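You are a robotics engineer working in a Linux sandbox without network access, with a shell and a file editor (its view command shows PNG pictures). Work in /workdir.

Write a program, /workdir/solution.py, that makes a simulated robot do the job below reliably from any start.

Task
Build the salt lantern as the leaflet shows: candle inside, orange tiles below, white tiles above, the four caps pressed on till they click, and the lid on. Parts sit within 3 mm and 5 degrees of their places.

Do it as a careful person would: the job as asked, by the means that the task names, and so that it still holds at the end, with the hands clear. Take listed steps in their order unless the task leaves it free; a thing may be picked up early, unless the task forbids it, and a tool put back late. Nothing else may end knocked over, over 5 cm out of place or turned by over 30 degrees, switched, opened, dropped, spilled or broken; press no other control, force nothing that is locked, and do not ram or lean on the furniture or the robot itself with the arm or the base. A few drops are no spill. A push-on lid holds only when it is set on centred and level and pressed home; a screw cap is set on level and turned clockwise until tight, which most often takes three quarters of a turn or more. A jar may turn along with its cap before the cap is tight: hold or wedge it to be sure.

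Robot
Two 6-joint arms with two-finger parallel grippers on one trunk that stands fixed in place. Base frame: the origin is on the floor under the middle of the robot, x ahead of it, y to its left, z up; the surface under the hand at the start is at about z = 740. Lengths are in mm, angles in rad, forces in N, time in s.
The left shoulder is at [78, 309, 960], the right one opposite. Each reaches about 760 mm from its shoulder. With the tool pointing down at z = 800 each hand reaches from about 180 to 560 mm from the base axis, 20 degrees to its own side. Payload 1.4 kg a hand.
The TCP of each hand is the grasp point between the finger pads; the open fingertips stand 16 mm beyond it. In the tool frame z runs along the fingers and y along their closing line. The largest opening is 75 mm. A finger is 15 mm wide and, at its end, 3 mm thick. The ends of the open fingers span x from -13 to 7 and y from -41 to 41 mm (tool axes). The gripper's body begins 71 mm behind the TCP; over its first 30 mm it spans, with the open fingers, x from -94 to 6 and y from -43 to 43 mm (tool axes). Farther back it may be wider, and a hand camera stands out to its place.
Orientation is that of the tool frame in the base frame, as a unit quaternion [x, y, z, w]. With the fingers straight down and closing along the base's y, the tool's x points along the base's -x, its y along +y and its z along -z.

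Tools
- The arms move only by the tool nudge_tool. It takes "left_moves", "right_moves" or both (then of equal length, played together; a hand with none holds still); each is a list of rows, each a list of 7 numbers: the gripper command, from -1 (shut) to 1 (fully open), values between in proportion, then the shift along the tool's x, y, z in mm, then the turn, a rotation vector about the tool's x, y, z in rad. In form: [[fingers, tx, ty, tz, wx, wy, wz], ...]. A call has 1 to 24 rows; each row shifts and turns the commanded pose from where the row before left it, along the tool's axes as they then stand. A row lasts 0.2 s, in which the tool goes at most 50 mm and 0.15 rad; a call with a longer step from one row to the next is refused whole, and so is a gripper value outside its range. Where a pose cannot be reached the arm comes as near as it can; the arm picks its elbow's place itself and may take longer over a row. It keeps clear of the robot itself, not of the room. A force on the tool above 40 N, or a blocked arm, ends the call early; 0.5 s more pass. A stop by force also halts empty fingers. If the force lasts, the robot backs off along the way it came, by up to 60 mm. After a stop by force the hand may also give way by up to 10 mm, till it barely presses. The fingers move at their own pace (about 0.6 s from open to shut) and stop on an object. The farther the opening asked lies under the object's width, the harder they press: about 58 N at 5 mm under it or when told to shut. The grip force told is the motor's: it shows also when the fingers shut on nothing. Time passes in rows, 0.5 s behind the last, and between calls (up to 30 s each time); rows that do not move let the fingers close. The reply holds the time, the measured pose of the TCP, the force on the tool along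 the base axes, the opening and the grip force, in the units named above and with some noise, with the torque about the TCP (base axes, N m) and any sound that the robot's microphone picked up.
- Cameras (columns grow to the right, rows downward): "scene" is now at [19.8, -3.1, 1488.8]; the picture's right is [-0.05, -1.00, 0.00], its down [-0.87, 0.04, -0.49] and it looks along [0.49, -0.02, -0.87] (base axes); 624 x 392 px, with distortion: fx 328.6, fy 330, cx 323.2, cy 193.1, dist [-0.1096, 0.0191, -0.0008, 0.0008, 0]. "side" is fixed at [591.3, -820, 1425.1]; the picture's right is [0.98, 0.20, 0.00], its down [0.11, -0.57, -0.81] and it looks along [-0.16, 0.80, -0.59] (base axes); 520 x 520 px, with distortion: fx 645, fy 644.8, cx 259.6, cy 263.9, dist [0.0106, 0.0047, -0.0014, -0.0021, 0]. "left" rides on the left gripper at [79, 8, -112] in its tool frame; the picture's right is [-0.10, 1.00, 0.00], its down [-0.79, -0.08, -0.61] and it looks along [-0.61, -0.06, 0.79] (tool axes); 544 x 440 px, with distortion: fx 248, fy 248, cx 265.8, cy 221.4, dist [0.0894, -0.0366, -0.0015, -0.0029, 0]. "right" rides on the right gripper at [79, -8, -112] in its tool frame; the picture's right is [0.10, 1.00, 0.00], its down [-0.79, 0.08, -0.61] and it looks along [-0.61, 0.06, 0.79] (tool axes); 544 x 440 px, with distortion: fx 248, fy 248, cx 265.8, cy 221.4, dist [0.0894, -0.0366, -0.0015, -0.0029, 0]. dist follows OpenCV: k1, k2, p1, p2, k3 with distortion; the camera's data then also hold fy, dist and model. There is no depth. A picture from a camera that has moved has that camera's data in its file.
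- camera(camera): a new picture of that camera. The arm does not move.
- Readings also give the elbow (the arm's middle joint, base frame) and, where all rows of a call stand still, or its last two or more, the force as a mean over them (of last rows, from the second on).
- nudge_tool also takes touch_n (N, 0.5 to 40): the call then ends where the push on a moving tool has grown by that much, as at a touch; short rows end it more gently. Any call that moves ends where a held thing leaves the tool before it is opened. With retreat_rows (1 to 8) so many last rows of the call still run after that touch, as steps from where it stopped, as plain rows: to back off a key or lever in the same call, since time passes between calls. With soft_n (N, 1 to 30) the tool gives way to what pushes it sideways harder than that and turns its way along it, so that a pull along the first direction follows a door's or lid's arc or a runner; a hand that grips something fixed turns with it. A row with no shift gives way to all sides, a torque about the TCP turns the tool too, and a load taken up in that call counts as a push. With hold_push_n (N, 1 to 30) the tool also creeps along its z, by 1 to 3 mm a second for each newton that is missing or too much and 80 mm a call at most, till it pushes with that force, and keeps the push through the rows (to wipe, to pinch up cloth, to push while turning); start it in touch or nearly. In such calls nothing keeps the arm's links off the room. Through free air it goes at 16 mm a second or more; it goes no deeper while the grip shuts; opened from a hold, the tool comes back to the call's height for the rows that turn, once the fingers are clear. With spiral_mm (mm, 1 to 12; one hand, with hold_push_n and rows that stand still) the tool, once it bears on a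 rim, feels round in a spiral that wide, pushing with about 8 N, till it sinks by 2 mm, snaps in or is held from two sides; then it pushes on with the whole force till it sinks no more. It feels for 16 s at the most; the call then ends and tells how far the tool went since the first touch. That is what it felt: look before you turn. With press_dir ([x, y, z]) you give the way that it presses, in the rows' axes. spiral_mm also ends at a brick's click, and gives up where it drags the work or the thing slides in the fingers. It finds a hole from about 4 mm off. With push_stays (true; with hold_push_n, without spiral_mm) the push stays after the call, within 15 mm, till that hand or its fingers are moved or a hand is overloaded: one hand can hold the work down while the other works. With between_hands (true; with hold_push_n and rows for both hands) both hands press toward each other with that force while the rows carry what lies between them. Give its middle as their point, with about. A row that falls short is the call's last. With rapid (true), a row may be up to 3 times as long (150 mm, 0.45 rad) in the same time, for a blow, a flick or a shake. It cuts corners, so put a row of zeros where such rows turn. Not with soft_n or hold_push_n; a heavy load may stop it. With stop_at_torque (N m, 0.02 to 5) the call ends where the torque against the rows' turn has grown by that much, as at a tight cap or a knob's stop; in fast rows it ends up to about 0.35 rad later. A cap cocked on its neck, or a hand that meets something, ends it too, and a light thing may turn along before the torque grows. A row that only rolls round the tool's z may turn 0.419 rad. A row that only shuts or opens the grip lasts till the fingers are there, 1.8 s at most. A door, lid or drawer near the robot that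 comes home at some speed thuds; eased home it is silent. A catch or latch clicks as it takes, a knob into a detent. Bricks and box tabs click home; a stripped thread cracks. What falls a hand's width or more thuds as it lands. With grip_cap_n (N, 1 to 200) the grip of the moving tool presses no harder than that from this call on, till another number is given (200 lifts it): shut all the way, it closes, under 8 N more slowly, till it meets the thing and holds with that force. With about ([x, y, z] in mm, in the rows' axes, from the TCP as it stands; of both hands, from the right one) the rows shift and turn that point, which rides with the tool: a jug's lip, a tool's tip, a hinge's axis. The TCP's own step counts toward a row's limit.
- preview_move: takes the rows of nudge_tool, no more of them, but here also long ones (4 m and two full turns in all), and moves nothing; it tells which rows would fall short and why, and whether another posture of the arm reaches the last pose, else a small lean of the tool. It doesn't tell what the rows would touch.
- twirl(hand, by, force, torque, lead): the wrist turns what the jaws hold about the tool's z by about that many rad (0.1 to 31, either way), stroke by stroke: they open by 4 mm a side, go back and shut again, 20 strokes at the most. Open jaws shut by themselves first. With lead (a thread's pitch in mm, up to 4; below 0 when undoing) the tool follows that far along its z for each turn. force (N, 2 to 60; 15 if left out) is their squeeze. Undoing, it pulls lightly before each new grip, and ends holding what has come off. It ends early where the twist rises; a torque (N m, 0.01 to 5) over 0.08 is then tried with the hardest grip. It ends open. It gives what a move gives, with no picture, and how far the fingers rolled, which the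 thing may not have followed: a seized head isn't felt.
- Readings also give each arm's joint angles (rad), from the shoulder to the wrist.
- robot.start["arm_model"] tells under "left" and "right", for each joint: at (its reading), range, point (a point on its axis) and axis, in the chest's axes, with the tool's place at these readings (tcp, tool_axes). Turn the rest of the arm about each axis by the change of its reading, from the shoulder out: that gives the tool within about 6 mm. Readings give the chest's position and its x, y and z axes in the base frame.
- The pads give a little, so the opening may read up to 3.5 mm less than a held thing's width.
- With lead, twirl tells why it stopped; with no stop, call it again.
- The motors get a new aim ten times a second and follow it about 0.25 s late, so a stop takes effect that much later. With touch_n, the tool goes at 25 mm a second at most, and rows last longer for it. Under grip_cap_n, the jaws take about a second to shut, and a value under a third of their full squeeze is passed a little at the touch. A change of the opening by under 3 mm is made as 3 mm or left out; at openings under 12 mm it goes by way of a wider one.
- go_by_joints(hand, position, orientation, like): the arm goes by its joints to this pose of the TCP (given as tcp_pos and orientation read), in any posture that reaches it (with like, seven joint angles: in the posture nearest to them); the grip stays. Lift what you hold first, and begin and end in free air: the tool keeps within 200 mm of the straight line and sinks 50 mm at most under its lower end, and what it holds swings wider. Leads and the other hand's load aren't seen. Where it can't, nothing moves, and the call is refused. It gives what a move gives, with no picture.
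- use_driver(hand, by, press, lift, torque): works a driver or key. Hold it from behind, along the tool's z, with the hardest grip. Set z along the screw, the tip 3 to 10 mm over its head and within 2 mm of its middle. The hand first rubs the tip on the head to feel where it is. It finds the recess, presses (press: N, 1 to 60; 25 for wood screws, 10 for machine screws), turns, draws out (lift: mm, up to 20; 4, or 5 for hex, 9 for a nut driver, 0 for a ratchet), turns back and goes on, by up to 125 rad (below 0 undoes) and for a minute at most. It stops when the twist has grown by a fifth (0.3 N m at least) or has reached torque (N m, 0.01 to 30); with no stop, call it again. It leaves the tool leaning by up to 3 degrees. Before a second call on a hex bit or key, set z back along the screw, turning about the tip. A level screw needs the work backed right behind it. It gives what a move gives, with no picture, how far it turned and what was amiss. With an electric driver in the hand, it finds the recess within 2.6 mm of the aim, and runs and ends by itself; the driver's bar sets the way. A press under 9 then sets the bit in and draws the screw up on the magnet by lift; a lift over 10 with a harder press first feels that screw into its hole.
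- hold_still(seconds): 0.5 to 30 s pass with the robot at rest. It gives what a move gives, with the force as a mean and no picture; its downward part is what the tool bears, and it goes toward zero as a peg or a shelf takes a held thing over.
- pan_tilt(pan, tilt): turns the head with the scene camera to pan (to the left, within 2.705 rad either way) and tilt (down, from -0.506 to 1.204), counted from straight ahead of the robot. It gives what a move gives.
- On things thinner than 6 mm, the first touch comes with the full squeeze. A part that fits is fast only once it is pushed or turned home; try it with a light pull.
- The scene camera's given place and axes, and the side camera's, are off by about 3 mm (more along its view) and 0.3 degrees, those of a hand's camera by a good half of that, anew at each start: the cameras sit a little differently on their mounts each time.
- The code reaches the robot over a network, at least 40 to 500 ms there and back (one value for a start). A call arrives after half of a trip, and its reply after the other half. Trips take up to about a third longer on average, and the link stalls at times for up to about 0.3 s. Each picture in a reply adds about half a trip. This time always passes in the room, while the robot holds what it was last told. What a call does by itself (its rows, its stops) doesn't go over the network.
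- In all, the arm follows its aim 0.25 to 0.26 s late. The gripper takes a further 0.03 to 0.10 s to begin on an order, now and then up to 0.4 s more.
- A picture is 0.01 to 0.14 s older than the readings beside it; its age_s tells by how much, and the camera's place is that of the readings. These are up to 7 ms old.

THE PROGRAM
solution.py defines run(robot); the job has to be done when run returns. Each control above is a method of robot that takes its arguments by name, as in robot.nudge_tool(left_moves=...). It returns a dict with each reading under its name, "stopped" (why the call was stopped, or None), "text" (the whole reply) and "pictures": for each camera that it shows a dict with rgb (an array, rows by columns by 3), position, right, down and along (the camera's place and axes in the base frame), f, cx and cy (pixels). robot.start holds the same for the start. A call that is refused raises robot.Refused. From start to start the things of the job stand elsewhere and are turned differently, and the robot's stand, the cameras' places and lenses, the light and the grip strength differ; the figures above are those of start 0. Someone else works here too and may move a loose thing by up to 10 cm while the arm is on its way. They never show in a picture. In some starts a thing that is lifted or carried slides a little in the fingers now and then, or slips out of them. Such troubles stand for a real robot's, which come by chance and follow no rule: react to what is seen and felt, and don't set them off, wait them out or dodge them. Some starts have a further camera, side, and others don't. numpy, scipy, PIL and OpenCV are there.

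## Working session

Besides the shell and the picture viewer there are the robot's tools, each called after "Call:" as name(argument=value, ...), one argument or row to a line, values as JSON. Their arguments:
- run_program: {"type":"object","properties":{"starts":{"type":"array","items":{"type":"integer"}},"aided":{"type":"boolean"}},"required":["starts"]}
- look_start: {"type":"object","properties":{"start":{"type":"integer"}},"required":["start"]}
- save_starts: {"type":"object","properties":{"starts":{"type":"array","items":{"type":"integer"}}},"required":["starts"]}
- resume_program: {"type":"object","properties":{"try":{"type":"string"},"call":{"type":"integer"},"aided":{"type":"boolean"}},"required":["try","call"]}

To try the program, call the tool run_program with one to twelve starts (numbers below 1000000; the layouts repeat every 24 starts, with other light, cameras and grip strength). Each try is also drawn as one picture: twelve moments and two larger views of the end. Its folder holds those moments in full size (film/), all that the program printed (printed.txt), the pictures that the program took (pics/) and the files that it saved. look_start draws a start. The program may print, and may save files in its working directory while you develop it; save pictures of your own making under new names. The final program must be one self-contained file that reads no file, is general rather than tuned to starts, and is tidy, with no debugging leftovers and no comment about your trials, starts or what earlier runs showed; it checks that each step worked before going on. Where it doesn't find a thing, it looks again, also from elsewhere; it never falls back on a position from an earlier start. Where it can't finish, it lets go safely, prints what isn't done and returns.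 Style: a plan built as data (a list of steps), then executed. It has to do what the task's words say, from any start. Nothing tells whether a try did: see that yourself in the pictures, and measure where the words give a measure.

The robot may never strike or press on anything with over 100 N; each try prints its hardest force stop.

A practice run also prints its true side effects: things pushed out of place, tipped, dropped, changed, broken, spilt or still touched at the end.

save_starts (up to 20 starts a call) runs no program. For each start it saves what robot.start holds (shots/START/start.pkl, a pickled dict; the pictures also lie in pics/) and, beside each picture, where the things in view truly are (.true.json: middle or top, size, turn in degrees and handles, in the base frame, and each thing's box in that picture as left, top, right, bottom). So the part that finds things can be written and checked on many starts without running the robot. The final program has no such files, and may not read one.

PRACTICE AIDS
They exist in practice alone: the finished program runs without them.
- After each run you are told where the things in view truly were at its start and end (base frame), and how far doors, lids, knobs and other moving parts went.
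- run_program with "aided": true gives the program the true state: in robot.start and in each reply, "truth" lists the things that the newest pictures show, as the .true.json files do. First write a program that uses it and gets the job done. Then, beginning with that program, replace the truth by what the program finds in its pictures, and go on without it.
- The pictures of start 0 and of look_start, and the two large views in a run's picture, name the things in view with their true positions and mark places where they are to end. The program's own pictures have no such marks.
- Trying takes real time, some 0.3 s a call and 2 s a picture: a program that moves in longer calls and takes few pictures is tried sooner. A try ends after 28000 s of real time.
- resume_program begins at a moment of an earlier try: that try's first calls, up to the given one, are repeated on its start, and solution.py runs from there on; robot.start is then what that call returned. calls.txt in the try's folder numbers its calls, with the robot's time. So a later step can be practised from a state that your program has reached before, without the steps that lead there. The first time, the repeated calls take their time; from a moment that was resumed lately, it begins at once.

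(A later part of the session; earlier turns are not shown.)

```bash
cd /workdir; cat > tmp/truth.py <<'E'
import json,pickle,glob,sys
for i in range(24):
    seen={}
    for f in sorted(glob.glob(f'shots/{i}/pics/*.true.json')):
        for t in json.load(open(f))['things']:
            seen[(t['name'],tuple(t['centre']))]=t
    s=pickle.load(open(f'shots/{i}/start.pkl','rb'))
    print(i,list(s['pictures']),'L',s['left_tcp_pos'],'R',s['right_tcp_pos'],s['head pan, tilt'],s['chest position'])
    by={}
    for (n,c),t in seen.items(): by.setdefault(n,[]).append((int(c[0]),int(c[1]),int(c[2]),int(t['yaw'])))
    for n in sorted(by):
        if 'tile' in n: print('   ',n,by[n][:1],len(by[n]))
        else: print('   ',n,by[n])
E
python3 tmp/truth.py
```

```text
0 ['scene', 'right', 'left', 'side'] L [277.7, 437.0, 962.1] R [240.9, -486.9, 962.9] [-0.047, 1.059] [0.1, 0.0, 960.0]
    battery candle [(574, 345, 771, 95)]
    brass cap [(241, -141, 748, -149)]
    brass lantern lid [(424, 318, 755, -180)]
    grooved post [(497, 186, 822, 5), (503, 116, 822, 5), (573, 121, 822, -175), (567, 191, 822, -175)]
    orange salt tile [(432, -232, 777, 5)] 4
    walnut top frame [(368, 134, 759, -89)]
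    white salt tile [(552, -221, 777, 5)] 4
1 ['scene', 'right', 'left', 'side'] L [283.4, 434.3, 961.9] R [236.0, -490.6, 962.6] [0.243, 1.047] [0.1, -0.0, 959.9]
    battery candle [(594, 366, 771, -154)]
    brass cap [(623, -346, 748, -116)]
    brass lantern lid [(329, 366, 755, -67)]
    grooved post [(548, 161, 822, -10), (536, 92, 822, -10), (605, 80, 822, 170), (617, 149, 822, 170)]
    orange salt tile [(399, -188, 777, 9)] 4
    walnut top frame [(363, 158, 759, -82)]
    white salt tile [(517, -169, 777, 9)] 4
2 ['scene', 'right', 'left', 'side'] L [271.9, 36.0, 964.2] R [345.5, -195.4, 963.5] [0.005, 1.025] [-0.0, 0.2, 960.0]
    battery candle [(433, 367, 771, -57)]
    brass cap [(461, -480, 748, -25)]
    brass lantern lid [(448, 214, 755, -53)]
    grooved post [(602, 165, 822, -24), (573, 101, 822, -24), (637, 72, 822, 156), (666, 136, 822, 156)]
    orange salt tile [(446, -250, 777, -8)] 4
    walnut top frame [(324, -17, 759, -112)]
    white salt tile [(565, -267, 777, -8)] 4
3 ['scene', 'right', 'left', 'side'] L [284.9, 428.6, 961.4] R [342.9, -196.1, 963.9] [-0.239, 1.052] [0.2, 0.2, 959.9]
    battery candle [(476, 287, 771, 9)]
    brass cap [(687, -329, 748, 110)]
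    brass lantern lid [(257, 315, 755, -178)]
    grooved post [(499, 185, 822, 4), (505, 116, 822, 4), (575, 121, 822, -176), (569, 191, 822, -176)]
    orange salt tile [(340, -203, 777, -1)] 4
    walnut top frame [(348, 196, 759, -92)]
    white salt tile [(460, -206, 777, -1)] 4
4 ['scene', 'right', 'left', 'side'] L [308.1, 381.8, 962.1] R [191.5, -526.4, 1012.6] [-0.089, 1.093] [0.1, -0.1, 960.0]
    battery candle [(630, 192, 771, 63)]
    brass cap [(320, -49, 748, -127)]
    brass lantern lid [(380, 282, 755, -22)]
    grooved post [(522, 106, 822, -2), (519, 36, 822, -2), (589, 33, 822, 178), (592, 103, 822, 178)]
    orange salt tile [(417, -307, 777, 8)] 4
    walnut top frame [(382, 60, 759, -85)]
    white salt tile [(535, -289, 777, 8)] 4
5 ['scene', 'right', 'left', 'side'] L [277.4, 442.2, 1012.9] R [282.5, -178.9, 1024.4] [-0.133, 1.023] [0.1, -0.1, 959.8]
    battery candle [(381, 405, 771, -115)]
    brass cap [(288, -120, 748, -52)]
    brass lantern lid [(471, 359, 755, -148)]
    grooved post [(455, 157, 822, 7), (463, 87, 822, 7), (533, 96, 822, -173), (524, 165, 822, -173)]
    orange salt tile [(347, -188, 777, -1)] 4
    walnut top frame [(319, 138, 759, -101)]
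    white salt tile [(467, -190, 777, -1)] 4
6 ['scene', 'right', 'left', 'side'] L [303.0, 387.7, 960.1] R [196.3, -522.8, 1027.1] [-0.302, 0.963] [-0.0, -0.0, 959.9]
    battery candle [(645, 108, 771, 2)]
    brass cap [(368, -230, 748, -76)]
    brass lantern lid [(467, 202, 755, 14)]
    grooved post [(503, 91, 822, -3), (499, 21, 822, -3), (569, 17, 822, 177), (573, 87, 822, 177)]
    orange salt tile [(387, -344, 777, 4)] 4
    walnut top frame [(275, -57, 759, -88)]
    white salt tile [(507, -336, 777, 4)] 4
7 ['scene', 'right', 'left', 'side'] L [291.6, 415.5, 962.9] R [314.9, -238.3, 963.9] [0.126, 1.021] [0.0, -0.1, 959.9]
    battery candle [(593, 48, 771, 30)]
    brass cap [(300, -18, 748, 56)]
    brass lantern lid [(414, 326, 755, -7)]
    grooved post [(545, 205, 822, 0), (544, 135, 822, 0), (614, 135, 822, 180), (615, 205, 822, 180)]
    orange salt tile [(362, -198, 777, -10)] 4
    walnut top frame [(337, 138, 759, -54)]
    white salt tile [(480, -218, 777, -10)] 4
8 ['scene', 'right', 'left', 'side'] L [296.0, 405.8, 964.1] R [294.8, -261.3, 963.8] [-0.377, 1.093] [-0.0, 0.2, 959.9]
    battery candle [(483, 289, 771, 17)]
    brass cap [(317, -162, 748, 8)]
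    brass lantern lid [(264, 278, 755, 55)]
    grooved post [(490, 140, 822, 11), (503, 71, 822, 11), (572, 84, 822, -169), (559, 153, 822, -169)]
    orange salt tile [(269, -246, 777, 6)] 4
    walnut top frame [(247, 97, 759, -111)]
    white salt tile [(388, -233, 777, 6)] 4
9 ['scene', 'right', 'left', 'side'] L [305.0, 139.7, 1002.8] R [251.3, -479.6, 1021.0] [0.161, 1.049] [0.1, 0.0, 960.0]
    battery candle [(456, 386, 771, 111)]
    brass cap [(517, -398, 748, -9)]
    brass lantern lid [(398, 263, 755, -142)]
    grooved post [(502, 221, 822, 6), (510, 152, 822, 6), (579, 160, 822, -174), (572, 229, 822, -174)]
    orange salt tile [(433, -193, 777, -4)] 4
    walnut top frame [(281, 95, 759, -95)]
    white salt tile [(552, -201, 777, -4)] 4
10 ['scene', 'right', 'left', 'side'] L [284.1, 425.3, 983.8] R [350.4, -182.5, 963.6] [0.009, 1.073] [0.0, -0.0, 959.9]
    battery candle [(227, 327, 771, -108)]
    brass cap [(220, -72, 748, -128)]
    brass lantern lid [(464, 393, 755, 140)]
    grooved post [(476, 250, 822, 14), (493, 182, 822, 14), (561, 199, 822, -166), (544, 267, 822, -166)]
    orange salt tile [(332, -184, 777, -3)] 4
    walnut top frame [(345, 230, 759, -93)]
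    white salt tile [(452, -190, 777, -3)] 4
11 ['scene', 'right', 'left', 'side'] L [308.3, 372.0, 962.9] R [321.7, -344.1, 963.9] [-0.213, 1.108] [-0.0, -0.1, 960.1]
    battery candle [(542, 237, 771, -70)]
    brass cap [(240, -159, 748, -68)]
    brass lantern lid [(329, 126, 755, 131)]
    grooved post [(503, 92, 822, -2), (500, 22, 822, -2), (570, 19, 822, 178), (572, 89, 822, 178)]
    orange salt tile [(346, -323, 777, 3)] 4
    walnut top frame [(267, -44, 759, -100)]
    white salt tile [(465, -317, 777, 3)] 4
12 ['scene', 'right', 'left', 'side'] L [299.5, 397.1, 962.8] R [351.2, -331.2, 963.8] [-0.01, 1.065] [-0.2, 0.0, 960.1]
    battery candle [(274, 189, 771, -50)]
    brass cap [(337, -11, 748, 86)]
    brass lantern lid [(687, 262, 755, -31)]
    grooved post [(523, 173, 822, 0), (523, 103, 822, 0), (593, 103, 822, -180), (593, 173, 822, -180)]
    orange salt tile [(383, -236, 777, -4)] 4
    walnut top frame [(398, 209, 759, -104)]
    white salt tile [(502, -244, 777, -4)] 4
13 ['scene', 'right', 'left', 'side'] L [268.2, 49.6, 964.6] R [355.6, -242.4, 963.5] [-0.051, 0.986] [0.2, 0.0, 959.8]
    battery candle [(348, 287, 771, 61)]
    brass cap [(664, -388, 748, 75)]
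    brass lantern lid [(276, -92, 755, -178)]
    grooved post [(447, 197, 822, -2), (445, 127, 822, -2), (515, 125, 822, 178), (517, 195, 822, 178)]
    orange salt tile [(352, -200, 777, -1)] 4
    walnut top frame [(303, 159, 759, -117)]
    white salt tile [(472, -203, 777, -1)] 4
14 ['scene', 'right', 'left', 'side'] L [287.7, 425.8, 962.0] R [232.7, -498.5, 963.1] [-0.093, 1.072] [0.1, 0.0, 960.0]
    battery candle [(514, 347, 771, 180)]
    brass cap [(415, -490, 748, -165)]
    brass lantern lid [(493, 272, 755, 90)]
    grooved post [(508, 172, 822, 2), (510, 102, 822, 2), (580, 104, 822, -178), (578, 174, 822, -178)]
    orange salt tile [(360, -212, 777, -9)] 4
    walnut top frame [(288, 86, 759, -116)]
    white salt tile [(478, -231, 777, -9)] 4
15 ['scene', 'right', 'left', 'side'] L [292.1, 416.0, 961.5] R [221.9, -503.7, 1023.0] [-0.038, 1.033] [-0.0, 0.1, 959.9]
    battery candle [(383, 278, 771, 173)]
    brass cap [(281, -265, 748, -17)]
    brass lantern lid [(421, 385, 755, -179)]
    grooved post [(501, 176, 822, 11), (514, 108, 822, 11), (583, 122, 822, -169), (569, 190, 822, -169)]
    orange salt tile [(384, -191, 777, -2)] 4
    walnut top frame [(350, 147, 759, -112)]
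    white salt tile [(504, -196, 777, -2)] 4
16 ['scene', 'right', 'left', 'side'] L [296.3, 404.9, 991.8] R [281.7, -180.0, 1018.8] [-0.127, 1.201] [0.2, 0.1, 959.9]
    battery candle [(246, 238, 771, 179)]
    brass cap [(420, -489, 748, -139)]
    brass lantern lid [(567, 311, 755, -20)]
    grooved post [(492, 147, 822, -19), (470, 81, 822, -19), (536, 58, 822, 161), (559, 125, 822, 161)]
    orange salt tile [(299, -240, 777, -11)] 4
    walnut top frame [(273, 121, 759, -87)]
    white salt tile [(416, -262, 777, -11)] 4
17 ['scene', 'right', 'left', 'side'] L [306.2, 387.8, 963.7] R [342.0, -279.4, 963.8] [0.038, 0.995] [-0.1, -0.2, 959.9]
    battery candle [(526, 305, 771, -44)]
    brass cap [(199, -419, 748, -103)]
    brass lantern lid [(275, 197, 755, -32)]
    grooved post [(489, 71, 822, 11), (503, 2, 822, 11), (571, 15, 822, -169), (558, 84, 822, -169)]
    orange salt tile [(391, -275, 777, -6)] 4
    walnut top frame [(243, 12, 759, -118)]
    white salt tile [(510, -287, 777, -6)] 4
18 ['scene', 'right', 'left', 'side'] L [308.8, 373.9, 962.9] R [328.9, -364.9, 963.7] [-0.195, 1.007] [0.1, 0.2, 960.0]
    battery candle [(304, 155, 771, -45)]
    brass cap [(302, -480, 748, 142)]
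    brass lantern lid [(607, 200, 755, 131)]
    grooved post [(523, 93, 822, 0), (523, 23, 822, 0), (593, 23, 822, 180), (593, 93, 822, 180)]
    orange salt tile [(412, -307, 777, -1)] 4
    walnut top frame [(394, 32, 759, -92)]
    white salt tile [(532, -308, 777, -1)] 4
19 ['scene', 'right', 'left', 'side'] L [301.4, 395.6, 961.8] R [322.9, -334.8, 964.1] [-0.26, 1.114] [0.0, -0.0, 959.9]
    battery candle [(506, 298, 771, 45)]
    brass cap [(461, -543, 748, 73)]
    brass lantern lid [(368, 269, 755, 135)]
    grooved post [(456, 97, 822, 1), (457, 27, 822, 1), (527, 29, 822, -179), (526, 99, 822, -179)]
    orange salt tile [(301, -249, 777, 8)] 4
    walnut top frame [(309, 91, 759, -60)]
    white salt tile [(420, -232, 777, 8)] 4
20 ['scene', 'right', 'left', 'side'] L [269.6, 42.4, 964.9] R [340.2, -295.1, 963.7] [0.045, 1.019] [-0.0, -0.0, 960.0]
    battery candle [(313, 262, 771, 103)]
    brass cap [(686, -389, 748, 153)]
    brass lantern lid [(396, 176, 755, -3)]
    grooved post [(507, 108, 822, 15), (525, 41, 822, 15), (593, 58, 822, -165), (575, 126, 822, -165)]
    orange salt tile [(328, -273, 777, -1)] 4
    walnut top frame [(305, -18, 759, -65)]
    white salt tile [(448, -276, 777, -1)] 4
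21 ['scene', 'right', 'left', 'side'] L [303.1, 390.8, 960.5] R [295.7, -262.3, 995.5] [0.045, 1.098] [-0.3, -0.1, 959.8]
    battery candle [(573, -57, 771, -170)]
    brass cap [(624, -342, 748, 147)]
    brass lantern lid [(363, 375, 755, -1)]
    grooved post [(503, 239, 822, -22), (476, 174, 822, -22), (541, 148, 822, 158), (567, 213, 822, 158)]
    orange salt tile [(328, -228, 777, 7)] 4
    walnut top frame [(220, 55, 759, -90)]
    white salt tile [(447, -214, 777, 7)] 4
22 ['scene', 'right', 'left', 'side'] L [304.9, 382.6, 961.2] R [192.0, -525.4, 963.5] [-0.206, 1.201] [0.0, 0.1, 959.9]
    battery candle [(511, 190, 771, 151)]
    brass cap [(522, -531, 748, 78)]
    brass lantern lid [(361, 279, 755, -172)]
    grooved post [(457, 65, 822, 3), (460, -5, 822, 3), (530, -2, 822, -177), (527, 68, 822, -177)]
    orange salt tile [(345, -324, 777, -6)] 4
    walnut top frame [(285, 41, 759, -95)]
    white salt tile [(465, -338, 777, -6)] 4
23 ['scene', 'right', 'left', 'side'] L [297.1, 407.2, 962.4] R [323.0, -225.1, 963.7] [-0.147, 1.103] [-0.0, -0.1, 959.9]
    battery candle [(617, 233, 771, -156)]
    brass cap [(623, -364, 748, -18)]
    brass lantern lid [(253, 306, 755, -80)]
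    grooved post [(469, 189, 822, -2), (467, 119, 822, -2), (537, 117, 822, 178), (539, 186, 822, 178)]
    orange salt tile [(279, -272, 777, -3)] 4
    walnut top frame [(329, 113, 759, -79)]
    white salt tile [(399, -278, 777, -3)] 4
```

```bash
cd /workdir; python3 -c "
import cv2,numpy as np
ims=[cv2.imread(f'shots/{i}/pics/000_scene.png') for i in range(12,24)]
cv2.imwrite('tmp/c.png',np.vstack([np.hstack(ims[i*3:i*3+3]) for i in range(4)]))
import pickle
for i in range(0,24,3):
    s=pickle.load(open(f'shots/{i}/start.pkl','rb'))
    for c in ['scene','left','right']:
        p=s['pictures'][c]; print(i,c,p['rgb'].shape,p['f'],p['fy'],p['cx'],p['cy'],p['dist'],p['position'])
"
```

```text
0 scene (392, 624, 3) 328.6 330.0 323.2 193.1 [-0.1096  0.0191 -0.0008  0.0008  0.    ] [  19.8   -3.1 1488.8]
0 left (440, 544, 3) 248.0 248.0 265.8 221.4 [ 0.0894 -0.0366 -0.0015 -0.0029  0.    ] [ 198.5  444.2 1074.1]
0 right (440, 544, 3) 248.0 248.0 265.8 221.4 [ 0.0894 -0.0366 -0.0015 -0.0029  0.    ] [ 161.6 -491.2 1075.6]
3 scene (392, 624, 3) 331.1 332.5 323.2 193.1 [-0.1096  0.0191 -0.0008  0.0008  0.    ] [  18.4  -15.7 1489.2]
3 left (440, 544, 3) 248.0 248.0 265.8 221.4 [ 0.0894 -0.0366 -0.0015 -0.0029  0.    ] [ 205.5  435.2 1073.5]
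3 right (440, 544, 3) 248.0 248.0 265.8 221.4 [ 0.0894 -0.0366 -0.0015 -0.0029  0.    ] [ 263.1 -203.8 1076.1]
6 scene (392, 624, 3) 350.1 351.6 323.2 193.1 [-0.1096  0.0191 -0.0008  0.0008  0.    ] [  22.6  -21.4 1495.3]
6 left (440, 544, 3) 248.0 248.0 265.8 221.4 [ 0.0894 -0.0366 -0.0015 -0.0029  0.    ] [ 224.5  395.4 1073. ]
6 right (440, 544, 3) 248.0 248.0 265.8 221.4 [ 0.0894 -0.0366 -0.0015 -0.0029  0.    ] [ 116.9 -527.9 1139.5]
9 scene (392, 624, 3) 367.1 368.7 323.2 193.1 [-0.1096  0.0191 -0.0008  0.0008  0.    ] [  19.7   10.7 1489.5]
9 left (440, 544, 3) 248.0 248.0 265.8 221.4 [ 0.0894 -0.0366 -0.0015 -0.0029  0.    ] [ 224.1  148.6 1113.8]
9 right (440, 544, 3) 248.0 248.0 265.8 221.4 [ 0.0894 -0.0366 -0.0015 -0.0029  0.    ] [ 171.3 -484.  1133.1]
12 scene (392, 624, 3) 335.9 337.4 323.2 193.1 [-0.1096  0.0191 -0.0008  0.0008  0.    ] [ 1.9500e+01 -7.0000e-01  1.4884e+03]
12 left (440, 544, 3) 248.0 248.0 265.8 221.4 [ 0.0894 -0.0366 -0.0015 -0.0029  0.    ] [ 220.8  404.4 1075.4]
12 right (440, 544, 3) 248.0 248.0 265.8 221.4 [ 0.0894 -0.0366 -0.0015 -0.0029  0.    ] [ 271.5 -339.4 1075.8]
15 scene (392, 624, 3) 367.2 368.9 323.2 193.1 [-0.1096  0.0191 -0.0008  0.0008  0.    ] [  21.5   -2.6 1490.5]
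15 left (440, 544, 3) 248.0 248.0 265.8 221.4 [ 0.0894 -0.0366 -0.0015 -0.0029  0.    ] [ 213.3  424.8 1073.8]
15 right (440, 544, 3) 248.0 248.0 265.8 221.4 [ 0.0894 -0.0366 -0.0015 -0.0029  0.    ] [ 142.2 -507.9 1135.5]
18 scene (392, 624, 3) 374.6 376.3 323.2 193.1 [-0.1096  0.0191 -0.0008  0.0008  0.    ] [  21.9  -13.4 1492.2]
18 left (440, 544, 3) 248.0 248.0 265.8 221.4 [ 0.0894 -0.0366 -0.0015 -0.0029  0.    ] [ 229.7  380.8 1075.2]
18 right (440, 544, 3) 248.0 248.0 265.8 221.4 [ 0.0894 -0.0366 -0.0015 -0.0029  0.    ] [ 248.6 -373.  1075.5]
21 scene (392, 624, 3) 329.1 330.5 323.2 193.1 [-0.1096  0.0191 -0.0008  0.0008  0.    ] [  17.1    2.9 1486.3]
21 left (440, 544, 3) 248.0 248.0 265.8 221.4 [ 0.0894 -0.0366 -0.0015 -0.0029  0.    ] [ 224.   397.4 1072.8]
21 right (440, 544, 3) 248.0 248.0 265.8 221.4 [ 0.0894 -0.0366 -0.0015 -0.0029  0.    ] [ 215.8 -269.2 1107.4]
```

View /workdir/tmp/c.png

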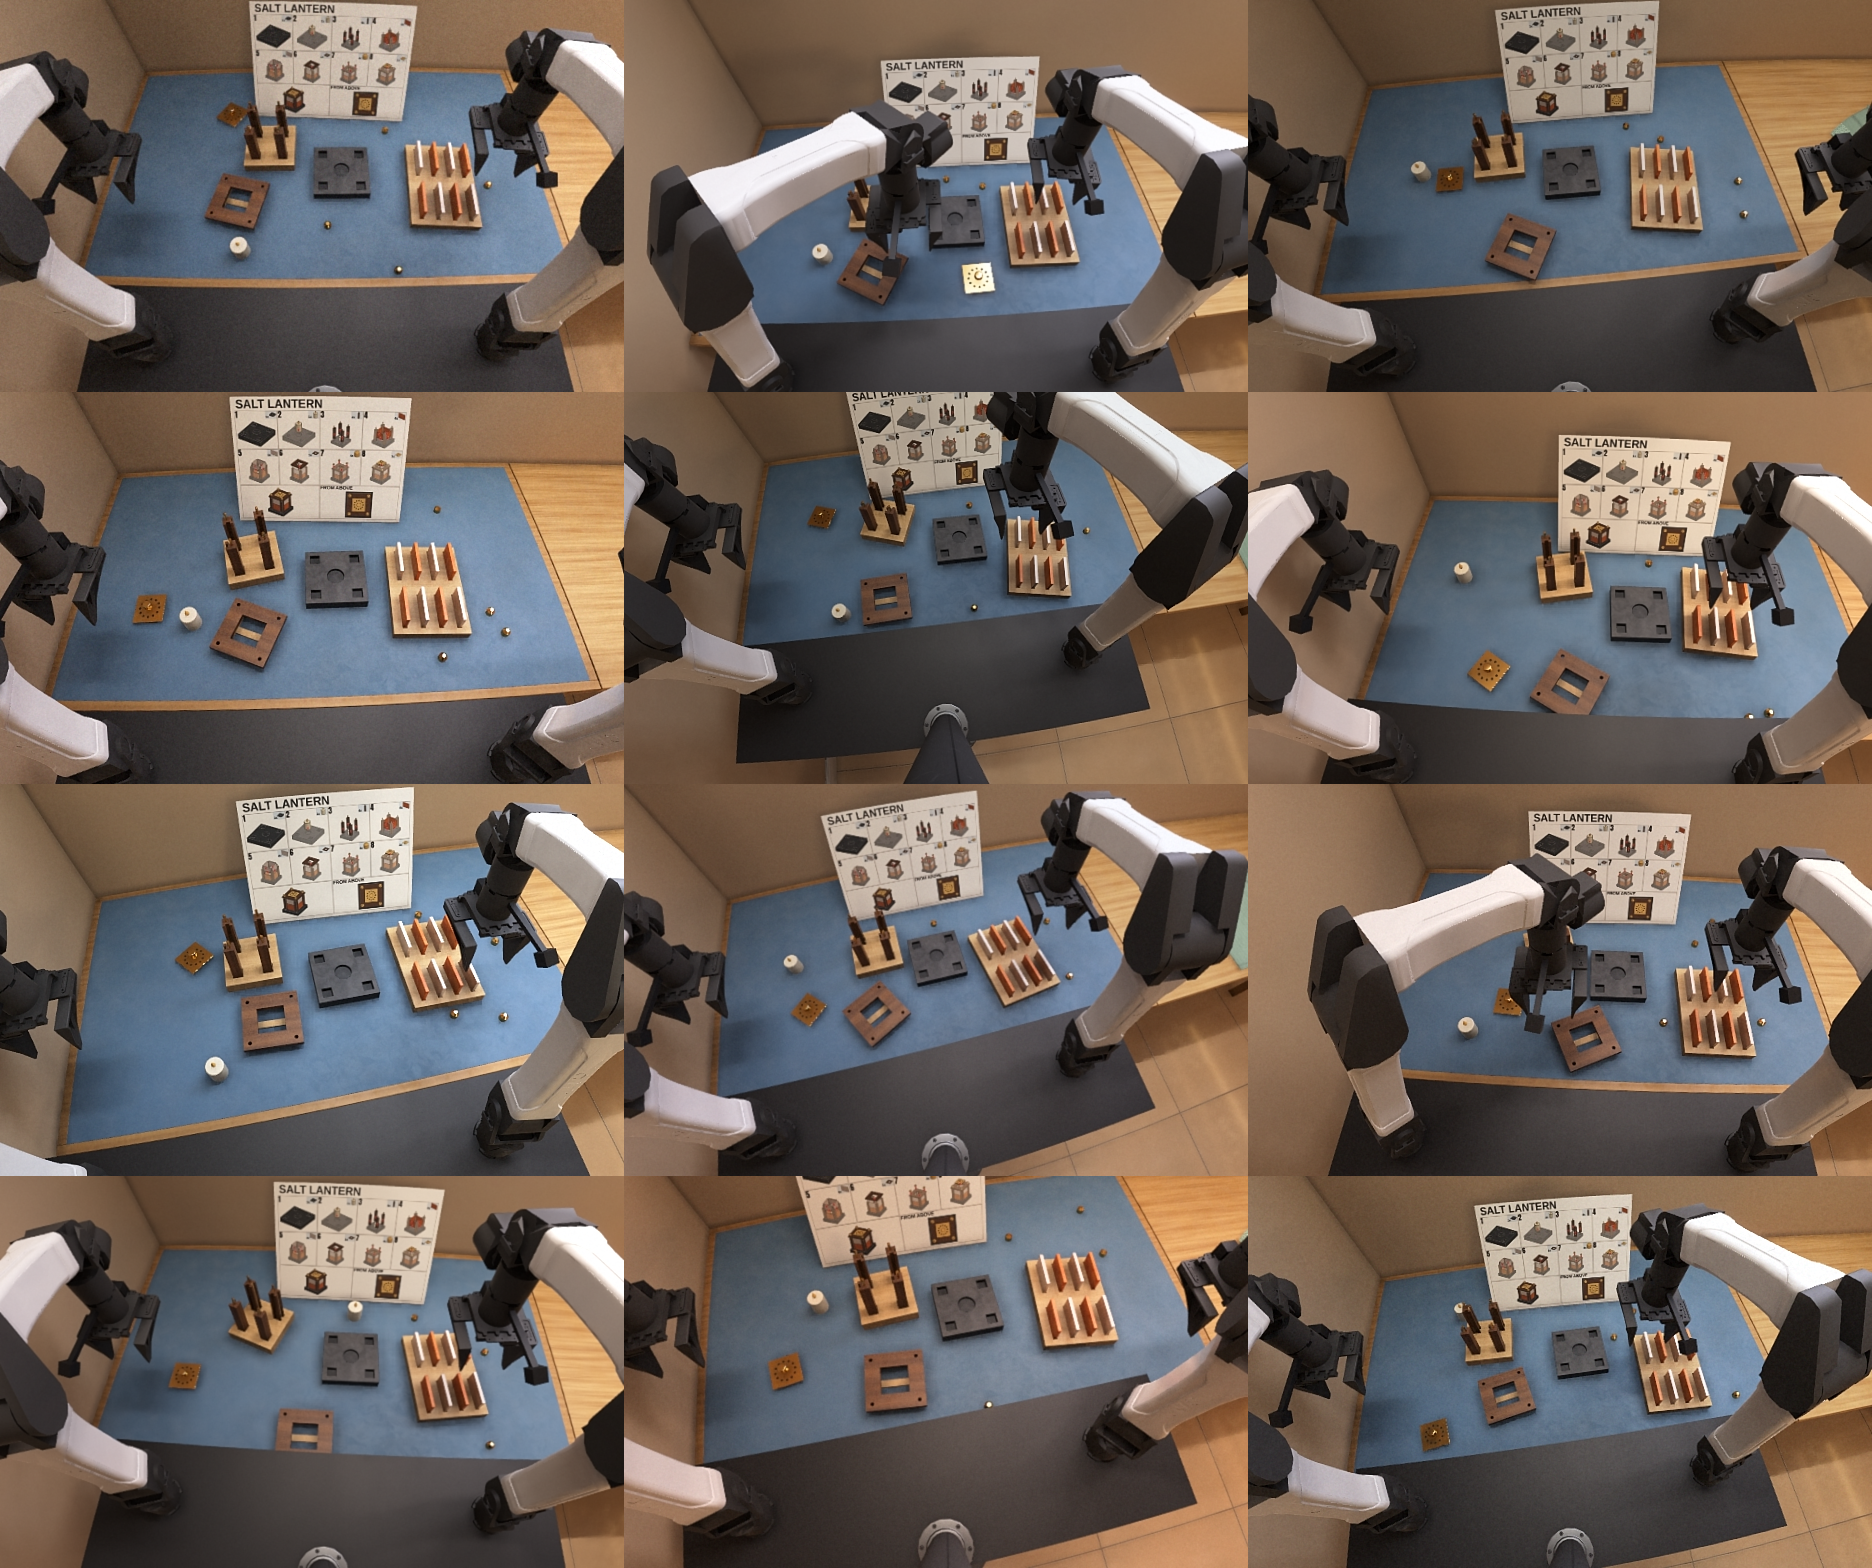

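Call:
look_start(
  start=4,
)

```text
clock: 0.0
left_tcp_pos: [308.1, 381.8, 962.1]
left_orientation: [-0.003, 1.0, 0.009, 0.0]
left_ft_force: [-0.4, -0.6, -1.2]
left_ft_torque: [0.01, 0.02, -0.01]
left_gripper_width: 75.1
left_gripper_force: 0.1
left_joint angles: [-0.265, 0.117, 0.0, 1.772, 1.248, 1.587, -0.26]
left_elbow: [109.1, 313.0, 1222.0]
right_tcp_pos: [191.5, -526.4, 1012.6]
right_orientation: [0.001, 1.0, -0.008, 0.0]
right_ft_force: [0.4, 0.6, -0.2]
right_ft_torque: [-0.02, -0.06, -0.03]
right_gripper_width: 75.1
right_gripper_force: 0.1
right_joint angles: [-0.906, 0.049, 0.0, 1.646, 1.435, 1.581, -0.904]
right_elbow: [80.0, -325.9, 1224.1]
chest position: [0.1, -0.1, 960.0]
chest axes: [[1.0, -0.0004, 0.0], [0.0004, 1.0, 0.0], [0.0, 0.0, 1.0]]
head pan, tilt: [-0.089, 1.093]
pictures: runs/003_start4/pics/000_scene.png, runs/003_start4/pics/000_right.png, runs/003_start4/pics/000_left.png, runs/003_start4/pics/000_side.png
```

```bash
cd /workdir; cat > solution.py <<'E'
import numpy as np, pickle, time, os, sys
from scipy.spatial.transform import Rotation as Rot
def run(robot):
    print(os.getcwd(), os.listdir('.'), os.cpu_count())
    log=[]
    st={'r':robot.start}
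    def pose(h):
        r=st['r']; return np.array(r[h+'_tcp_pos']), Rot.from_quat(r[h+'_orientation']).as_matrix()
    def rec(name,kw,r):
        log.append((name,kw,{k:v for k,v in r.items()}))
        if 'left_tcp_pos' in r: st['r']=r
    def down(yaw,tilt=0):
        return Rot.from_euler('z',yaw,degrees=True).as_matrix()@Rot.from_euler('y',tilt,degrees=True).as_matrix()@np.diag([-1.,1,-1])
    def go(h,p,R,g=1):
        p0,R0=pose(h)
        d=np.array(p)-p0; w=Rot.from_matrix(R0.T@R).as_rotvec()
        n=int(max(1,np.ceil(np.linalg.norm(d)/30),np.ceil(np.linalg.norm(w)/0.13)))
        rows=[]
        for i in range(n):
            Ri=R0@Rot.from_rotvec(w*i/n).as_matrix()
            rows.append([g]+list(Ri.T@d/n)+list(w/n))
        rows=[[float(x) for x in r] for r in rows]
        t=time.time()
        r=robot.nudge_tool(**{h+'_moves':rows}); rec('nudge',(h,rows),r)
        p1,R1=pose(h)
        print(h,'go',p,'err',np.round(p1-p,1),np.round(np.degrees(Rot.from_matrix(R1@R.T).as_rotvec()),2),r['stopped'],list(r['pictures']),round(time.time()-t,2),r['clock'],r[h+'_ft_force'])
        return r
    def cam(c):
        t=time.time()
        r=robot.camera(camera=c); rec('camera',c,r); print('cam',c,round(time.time()-t,2)); return r
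    r=go('left',[400,250,980],down(0)); print(r['text']); 
    r=cam('left'); print(r['text'],list(r))
    go('left',[450,150,980],down(0)); cam('left')
    go('left',[500,150,930],down(0)); cam('left')
    go('left',[520,150,930],down(-45)); cam('left')
    go('left',[535,150,930],down(-90)); cam('left')
    go('left',[480,0,900],down(-45)); cam('left')
    go('left',[480,-20,830],down(0)); cam('left')
    go('left',[480,-20,830],down(0)); cam('left')
    go('left',[370,130,830],down(0)); cam('left')
    go('left',[424,318,810],down(0)); cam('left')
    go('left',[560,345,850],down(0)); cam('left')
    go('left',[300,437,980],down(0))
    go('right',[430,-290,900],down(0)); cam('right')
    go('right',[450,-270,850],down(0)); cam('right')
    go('right',[480,-20,900],down(0)); cam('right')
    go('right',[480,-20,850],down(90)); cam('right')
    go('right',[330,-230,800],down(0)); cam('right')
    cam('scene')
    pickle.dump(log,open('log.pkl','wb'))
E
```

```text
(no output)
```

Call:
run_program(
  starts=[0],
  aided=true,
)

```text
start 0: the program ran to its end; ended at 30 s after 34 calls; force stops 0; side effects: none; picture: runs/004_start0/film.png
truly, at the start (base frame, mm): battery candle middle [574.0, 345.0, 771.0], turned 95.0 degrees; grooved post middle [497.0, 186.0, 822.0], turned 5.0 degrees; grooved post middle [503.0, 116.0, 822.0], turned 5.0 degrees; grooved post middle [573.0, 121.0, 822.0], turned -175.0 degrees; grooved post middle [567.0, 191.0, 822.0], turned -175.0 degrees; orange salt tile middle [432.0, -232.0, 777.0], turned 5.0 degrees; orange salt tile middle [555.0, -261.0, 777.0], turned 5.0 degrees; orange salt tile middle [439.0, -311.0, 777.0], turned 5.0 degrees; orange salt tile middle [563.0, -341.0, 777.0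], turned 5.0 degrees; white salt tile middle [552.0, -221.0, 777.0], turned 5.0 degrees; white salt tile middle [436.0, -271.0, 777.0], turned 5.0 degrees; white salt tile middle [559.0, -301.0, 777.0], turned 5.0 degrees; white salt tile middle [443.0, -351.0, 777.0], turned 5.0 degrees; walnut top frame middle [368.0, 134.0, 759.0], turned -89.0 degrees; brass lantern lid middle [424.0, 318.0, 755.0], turned -180.0 degrees; brass cap middle [241.0, -141.0, 748.0], turned -149.0 degrees
truly, at the end (base frame, mm): battery candle middle [574.0, 345.0, 771.0], turned 95.0 degrees; grooved post middle [497.0, 185.0, 822.0], turned 6.0 degrees; grooved post middle [503.0, 116.0, 822.0], turned 5.0 degrees; grooved post middle [573.0, 121.0, 822.0], turned -175.0 degrees; grooved post middle [567.0, 191.0, 822.0], turned -175.0 degrees; orange salt tile middle [432.0, -232.0, 777.0], turned 5.0 degrees; orange salt tile middle [555.0, -261.0, 777.0], turned 5.0 degrees; orange salt tile middle [439.0, -311.0, 777.0], turned 5.0 degrees; orange salt tile middle [563.0, -341.0, 777.0], turned 5.0 degrees; white salt tile middle [552.0, -221.0, 777.0], turned 5.0 degrees; white salt tile middle [436.0, -271.0, 777.0], turned 5.0 degrees; white salt tile middle [559.0, -301.0, 777.0], turned 5.0 degrees; white salt tile middle [443.0, -351.0, 777.0], turned 5.0 degrees; walnut top frame middle [368.0, 134.0, 759.0], turned -89.0 degrees; brass lantern lid middle [424.0, 318.0, 755.0], turned -180.0 degrees; brass cap middle [241.0, -141.0, 748.0], turned -149.0 degrees
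.265, 1.419, 1.571, 0.131]
left_elbow: [194.1, 281.8, 1198.1]
right_tcp_pos: [240.7, -487.2, 962.9]
right_orientation: [0.002, 1.0, -0.011, -0.001]
right_ft_force: [-0.6, -0.3, 0.3]
right_ft_torque: [0.01, 0.0, 0.02]
right_gripper_width: 74.9
right_gripper_force: 0.2
right_joint angles: [-0.686, 0.07, 0.0, 1.822, 1.239, 1.588, -0.681]
right_elbow: [89.9, -324.0, 1223.2]
left joints allow a turn about the tool's z of: [2.269, -1.92]
chest position: [0.1, 0.0, 960.0]
chest axes: [[1.0, 0.0, 0.0], [0.0, 1.0, 0.0], [0.0, 0.0, 1.0]]
head pan, tilt: [-0.047, 1.059]
cam left 0.62
taken ['stopped', 'text', 'taken', 'truth', 'pictures']
left go [450, 150, 980] err [-18.3  40.2  -0.6] [-0.34 -0.46 -0.11] None [] 0.89 3.8 [-1.0, 0.9, -1.4]
cam left 0.59
left go [500, 150, 930] err [-52.6  30.2  34.5] [-0.34 -0.34 -0.11] None [] 0.71 5.0 [0.2, -0.2, -0.2]
cam left 0.58
left go [520, 150, 930] err [-68.   28.3  32.9] [-0.75 -0.58 42.13] None [] 0.74 5.9 [0.1, -0.7, -0.3]
cam left 0.51
left go [535, 150, 930] err [-79.1  25.7  27.2] [-0.97 -0.62 80.13] None [] 0.67 7.1 [-1.2, 0.3, -0.1]
cam left 0.63
left go [480, 0, 900] err [-21.1 143.9  44.9] [-0.81 -1.04 28.2 ] None [] 0.69 8.4 [-4.8, 0.6, -2.0]
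cam left 0.6
left go [480, -20, 830] err [-14.5 100.8  70.8] [ -0.57  -1.38 -10.79] None [] 0.97 10.0 [3.4, -2.1, 1.1]
cam left 0.61
left go [480, -20, 830] err [-15.4  91.2  59.4] [-0.46 -0.8  -9.64] None [] 0.89 11.2 [-4.1, 1.0, -1.4]
cam left 0.57
left go [370, 130, 830] err [-0.3 -0.5 -0.9] [0.46 0.46 0.11] None [] 1.01 13.0 [1.3, -1.1, -0.2]
cam left 0.55
left go [424, 318, 810] err [2.2 1.4 1.5] [ 0.11 -0.92  0.46] None [] 1.73 15.2 [-0.9, 0.1, 0.6]
cam left 0.94
left go [560, 345, 850] err [-20.5  -5.9  -6.8] [ 0.11 -1.03 -0.23] None [] 1.69 17.0 [-3.3, -0.7, -1.3]
cam left 0.61
left go [300, 437, 980] err [0.  2.1 1.5] [0.   0.92 0.11] None [] 2.11 19.8 [0.0, -0.8, -1.3]
right go [430, -290, 900] err [-1.8 -0.4  2. ] [ 0.11 -0.23  0.11] None [] 1.66 22.4 [-2.7, -0.5, -1.0]
cam right 0.79
right go [450, -270, 850] err [-1.  -1.6 -0.6] [0.11 0.23 0.11] None [] 0.64 23.6 [-0.3, -0.8, 0.2]
cam right 0.56
right go [480, -20, 900] err [ -8.3 -62.2 -12.2] [0.46 0.11 0.23] None [] 1.28 25.8 [-4.0, -2.3, -1.4]
cam right 0.61
right go [480, -20, 850] err [ -7.4 -59.6  34.2] [  0.98  -0.09 -83.57] None [] 0.76 27.1 [3.2, 2.2, 0.7]
cam right 0.59
right go [330, -230, 800] err [-1.   1.8 -2.8] [-0.46  0.57  0.46] None [] 1.49 29.6 [-1.8, -0.2, -0.5]
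cam right 0.79
cam scene 0.61
```

```bash
cd /workdir; ls -R runs/004_start0 | head -70; cat runs/004_start0/printed.txt | head -30; cat runs/004_start0/calls.txt | cut -c1-200 | head -20; python3 -c "
import pickle
L=pickle.load(open('runs/004_start0/log.pkl','rb'))
for n,kw,r in L:
    if n=='nudge': print([l for l in r['text'].split('\n') if not l.startswith(('left_','right_','chest','head'))])
"
```

```text
runs/004_start0:
calls.txt
film
film.png
log.pkl
pics
printed.txt
solution.py

runs/004_start0/film:
00_0s.png
01_5s.png
02_5s.png
03_10s.png
04_15s.png
05_15s.png
06_22s.png
07_22s.png
08_30s.png
09_30s.png
10_30s.png
11_30s.png

runs/004_start0/pics:
000_left.json
000_left.png
000_right.json
000_right.png
000_scene.json
000_scene.png
000_side.json
000_side.png
002_left.json
002_left.png
004_left.json
004_left.png
006_left.json
006_left.png
009_left.json
009_left.png
011_left.json
011_left.png
013_left.json
013_left.png
015_left.json
015_left.png
018_left.json
018_left.png
020_left.json
020_left.png
023_left.json
023_left.png
025_left.json
025_left.png
029_right.json
029_right.png
031_right.json
031_right.png
033_right.json
033_right.png
035_right.json
035_right.png
038_right.json
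038_right.png
039_scene.json
039_scene.png
/workdir/runs/004_start0 ['.link', 'solution.py', 'printed.txt', 'pics'] 2
left go [400, 250, 980] err [ 0.3 -0.3  0.4] [ 0.   -0.34  0.  ] None [] 1.42 2.2 [-3.7, 1.7, -2.1]
clock: 2.2
left_tcp_pos: [400.3, 249.7, 980.4]
left_orientation: [0.0, 1.0, 0.0, 0.003]
left_ft_force: [-3.7, 1.7, -2.1]
left_ft_torque: [-0.03, -0.06, -0.02]
left_gripper_width: 74.9
left_gripper_force: 0.0
left_joint angles: [0.131, 0.452, 0.0, 1.265, 1.419, 1.571, 0.131]
left_elbow: [194.1, 281.8, 1198.1]
right_tcp_pos: [240.7, -487.2, 962.9]
right_orientation: [0.002, 1.0, -0.011, -0.001]
right_ft_force: [-0.6, -0.3, 0.3]
right_ft_torque: [0.01, 0.0, 0.02]
right_gripper_width: 74.9
right_gripper_force: 0.2
right_joint angles: [-0.686, 0.07, 0.0, 1.822, 1.239, 1.588, -0.681]
right_elbow: [89.9, -324.0, 1223.2]
left joints allow a turn about the tool's z of: [2.269, -1.92]
chest position: [0.1, 0.0, 960.0]
chest axes: [[1.0, 0.0, 0.0], [0.0, 1.0, 0.0], [0.0, 0.0, 1.0]]
head pan, tilt: [-0.047, 1.059]
cam left 0.62
taken ['stopped', 'text', 'taken', 'truth', 'pictures']
left go [450, 150, 980] err [-18.3  40.2  -0.6] [-0.34 -0.46 -0.11] None [] 0.89 3.8 [-1.0, 0.9, -1.4]
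cam left 0.59
left go [500, 150, 930] err [-52.6  30.2  34.5] [-0.34 -0.34 -0.11] None [] 0.71 5.0 [0.2, -0.2, -0.2]
cam left 0.58
left go [520, 150, 930] err [-68.   28.3  32.9] [-0.75 -0.58 42.13] None [] 0.74 5.9 [0.1, -0.7, -0.3]
1 2.2 s nudge_tool
2 2.3 s camera
3 3.8 s nudge_tool
4 3.9 s camera
5 5.0 s nudge_tool
6 5.0 s camera
7 5.9 s nudge_tool
8 6.0 s camera
9 7.1 s nudge_tool
10 7.4 s camera
11 8.4 s nudge_tool
12 8.5 s camera
13 10.0 s nudge_tool
14 10.1 s camera
15 11.2 s nudge_tool
16 11.3 s camera
17 13.0 s nudge_tool
18 13.1 s camera
19 15.2 s nudge_tool
20 15.3 s camera
['clock: 2.2', "left joints allow a turn about the tool's z of: [2.269, -1.92]"]
['clock: 3.8', 'left hand out of reach, approached as far as the arm can: row 3 (row 3: joint 4 at its end (1 is at the shoulder); short by 16.0 mm and 0.0 rad)', "left joints allow a turn about the tool's z of: [2.443, -1.745]"]
['clock: 5.0', 'left hand out of reach, approached as far as the arm can: row 2 (row 2: joint 4 at its end (1 is at the shoulder); short by 23.0 mm and 0.0 rad)', "left joints allow a turn about the tool's z of: [2.443, -1.745]"]
['clock: 5.9', 'left hand out of reach, approached as far as the arm can: row 1 (row 1: joint 4 at its end (1 is at the shoulder); short by 7.0 mm and 0.052 rad)', "left joints allow a turn about the tool's z of: [2.269, -1.745]"]
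['clock: 7.1', 'left hand out of reach, approached as far as the arm can: row 2 (row 2: joint 4 at its end (1 is at the shoulder); short by 9.0 mm and 0.122 rad)', "left joints allow a turn about the tool's z of: [2.269, -1.92]"]
['clock: 8.4', 'left hand out of reach, approached as far as the arm can: row 2 (row 2: joint 4 at its end (1 is at the shoulder); short by 18.0 mm and 0.052 rad)', "left joints allow a turn about the tool's z of: [2.094, -1.92]"]
['clock: 10.0', 'left hand out of reach, approached as far as the arm can: row 3 (row 3: joint 4 at its end (1 is at the shoulder); short by 10.0 mm and 0.017 rad)', "left joints allow a turn about the tool's z of: [2.443, -1.745]"]
['clock: 11.2', 'left hand out of reach, approached as far as the arm can: row 1 (row 1: joint 4 at its end (1 is at the shoulder); short by 11.0 mm and 0.017 rad)', "left joints allow a turn about the tool's z of: [2.443, -1.745]"]
['clock: 13.0', "left joints allow a turn about the tool's z of: [2.618, -1.571]"]
['clock: 15.2', "left joints allow a turn about the tool's z of: [2.094, -2.094]"]
['clock: 17.0', 'left hand out of reach, approached as far as the arm can: row 5 (row 5: joint 4 at its end (1 is at the shoulder); short by 26.0 mm and 0.0 rad)', "left joints allow a turn about the tool's z of: [1.92, -2.094]"]
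['clock: 19.8', "left joints allow a turn about the tool's z of: [1.571, -2.618]"]
['clock: 22.4', "right joints allow a turn about the tool's z of: [2.094, -2.094]"]
['clock: 23.6', "right joints allow a turn about the tool's z of: [1.92, -2.094]"]
['clock: 25.8', 'right hand out of reach, approached as far as the arm can: row 7 (row 7: joint 4 at its end (1 is at the shoulder); short by 9.0 mm and 0.0 rad)', "right joints allow a turn about the tool's z of: [1.571, -0.175]"]
['clock: 27.1', 'right hand out of reach, approached as far as the arm can: row 2 (row 2: joint 4 at its end (1 is at the shoulder); short by 7.0 mm and 0.122 rad)', "right joints allow a turn about the tool's z of: [1.745, -2.443]"]
['clock: 29.6', "right joints allow a turn about the tool's z of: [1.92, -2.443]"]
```

```bash
cd /workdir; cat > tmp/mont.py <<'E'
import sys,cv2,numpy as np
def mont(files,out,cols=3,scale=1.0):
    ims=[]
    for f in files:
        im=cv2.imread(f) if isinstance(f,str) else f
        im=cv2.resize(im,None,fx=scale,fy=scale,interpolation=cv2.INTER_CUBIC if scale>1 else cv2.INTER_AREA)
        if isinstance(f,str): cv2.putText(im,f.split('/')[-1],(4,14),0,0.5,(0,255,255),1)
        ims.append(im)
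    H=max(i.shape[0] for i in ims); W=max(i.shape[1] for i in ims)
    rows=(len(ims)+cols-1)//cols
    o=np.zeros((rows*H,cols*W,3),np.uint8)
    for k,im in enumerate(ims):
        o[k//cols*H:k//cols*H+im.shape[0],k%cols*W:k%cols*W+im.shape[1]]=im
    cv2.imwrite(out,o)
if __name__=='__main__':
    mont(sys.argv[4:],sys.argv[1],int(sys.argv[2]),float(sys.argv[3]))
E
P=runs/004_start0/pics; python3 tmp/mont.py tmp/a.png 3 1 $P/0{02,06,11,13,15,18,20,23,25}_left.png $P/0{29,31,33}_right.png
```

```text
(no output)
```

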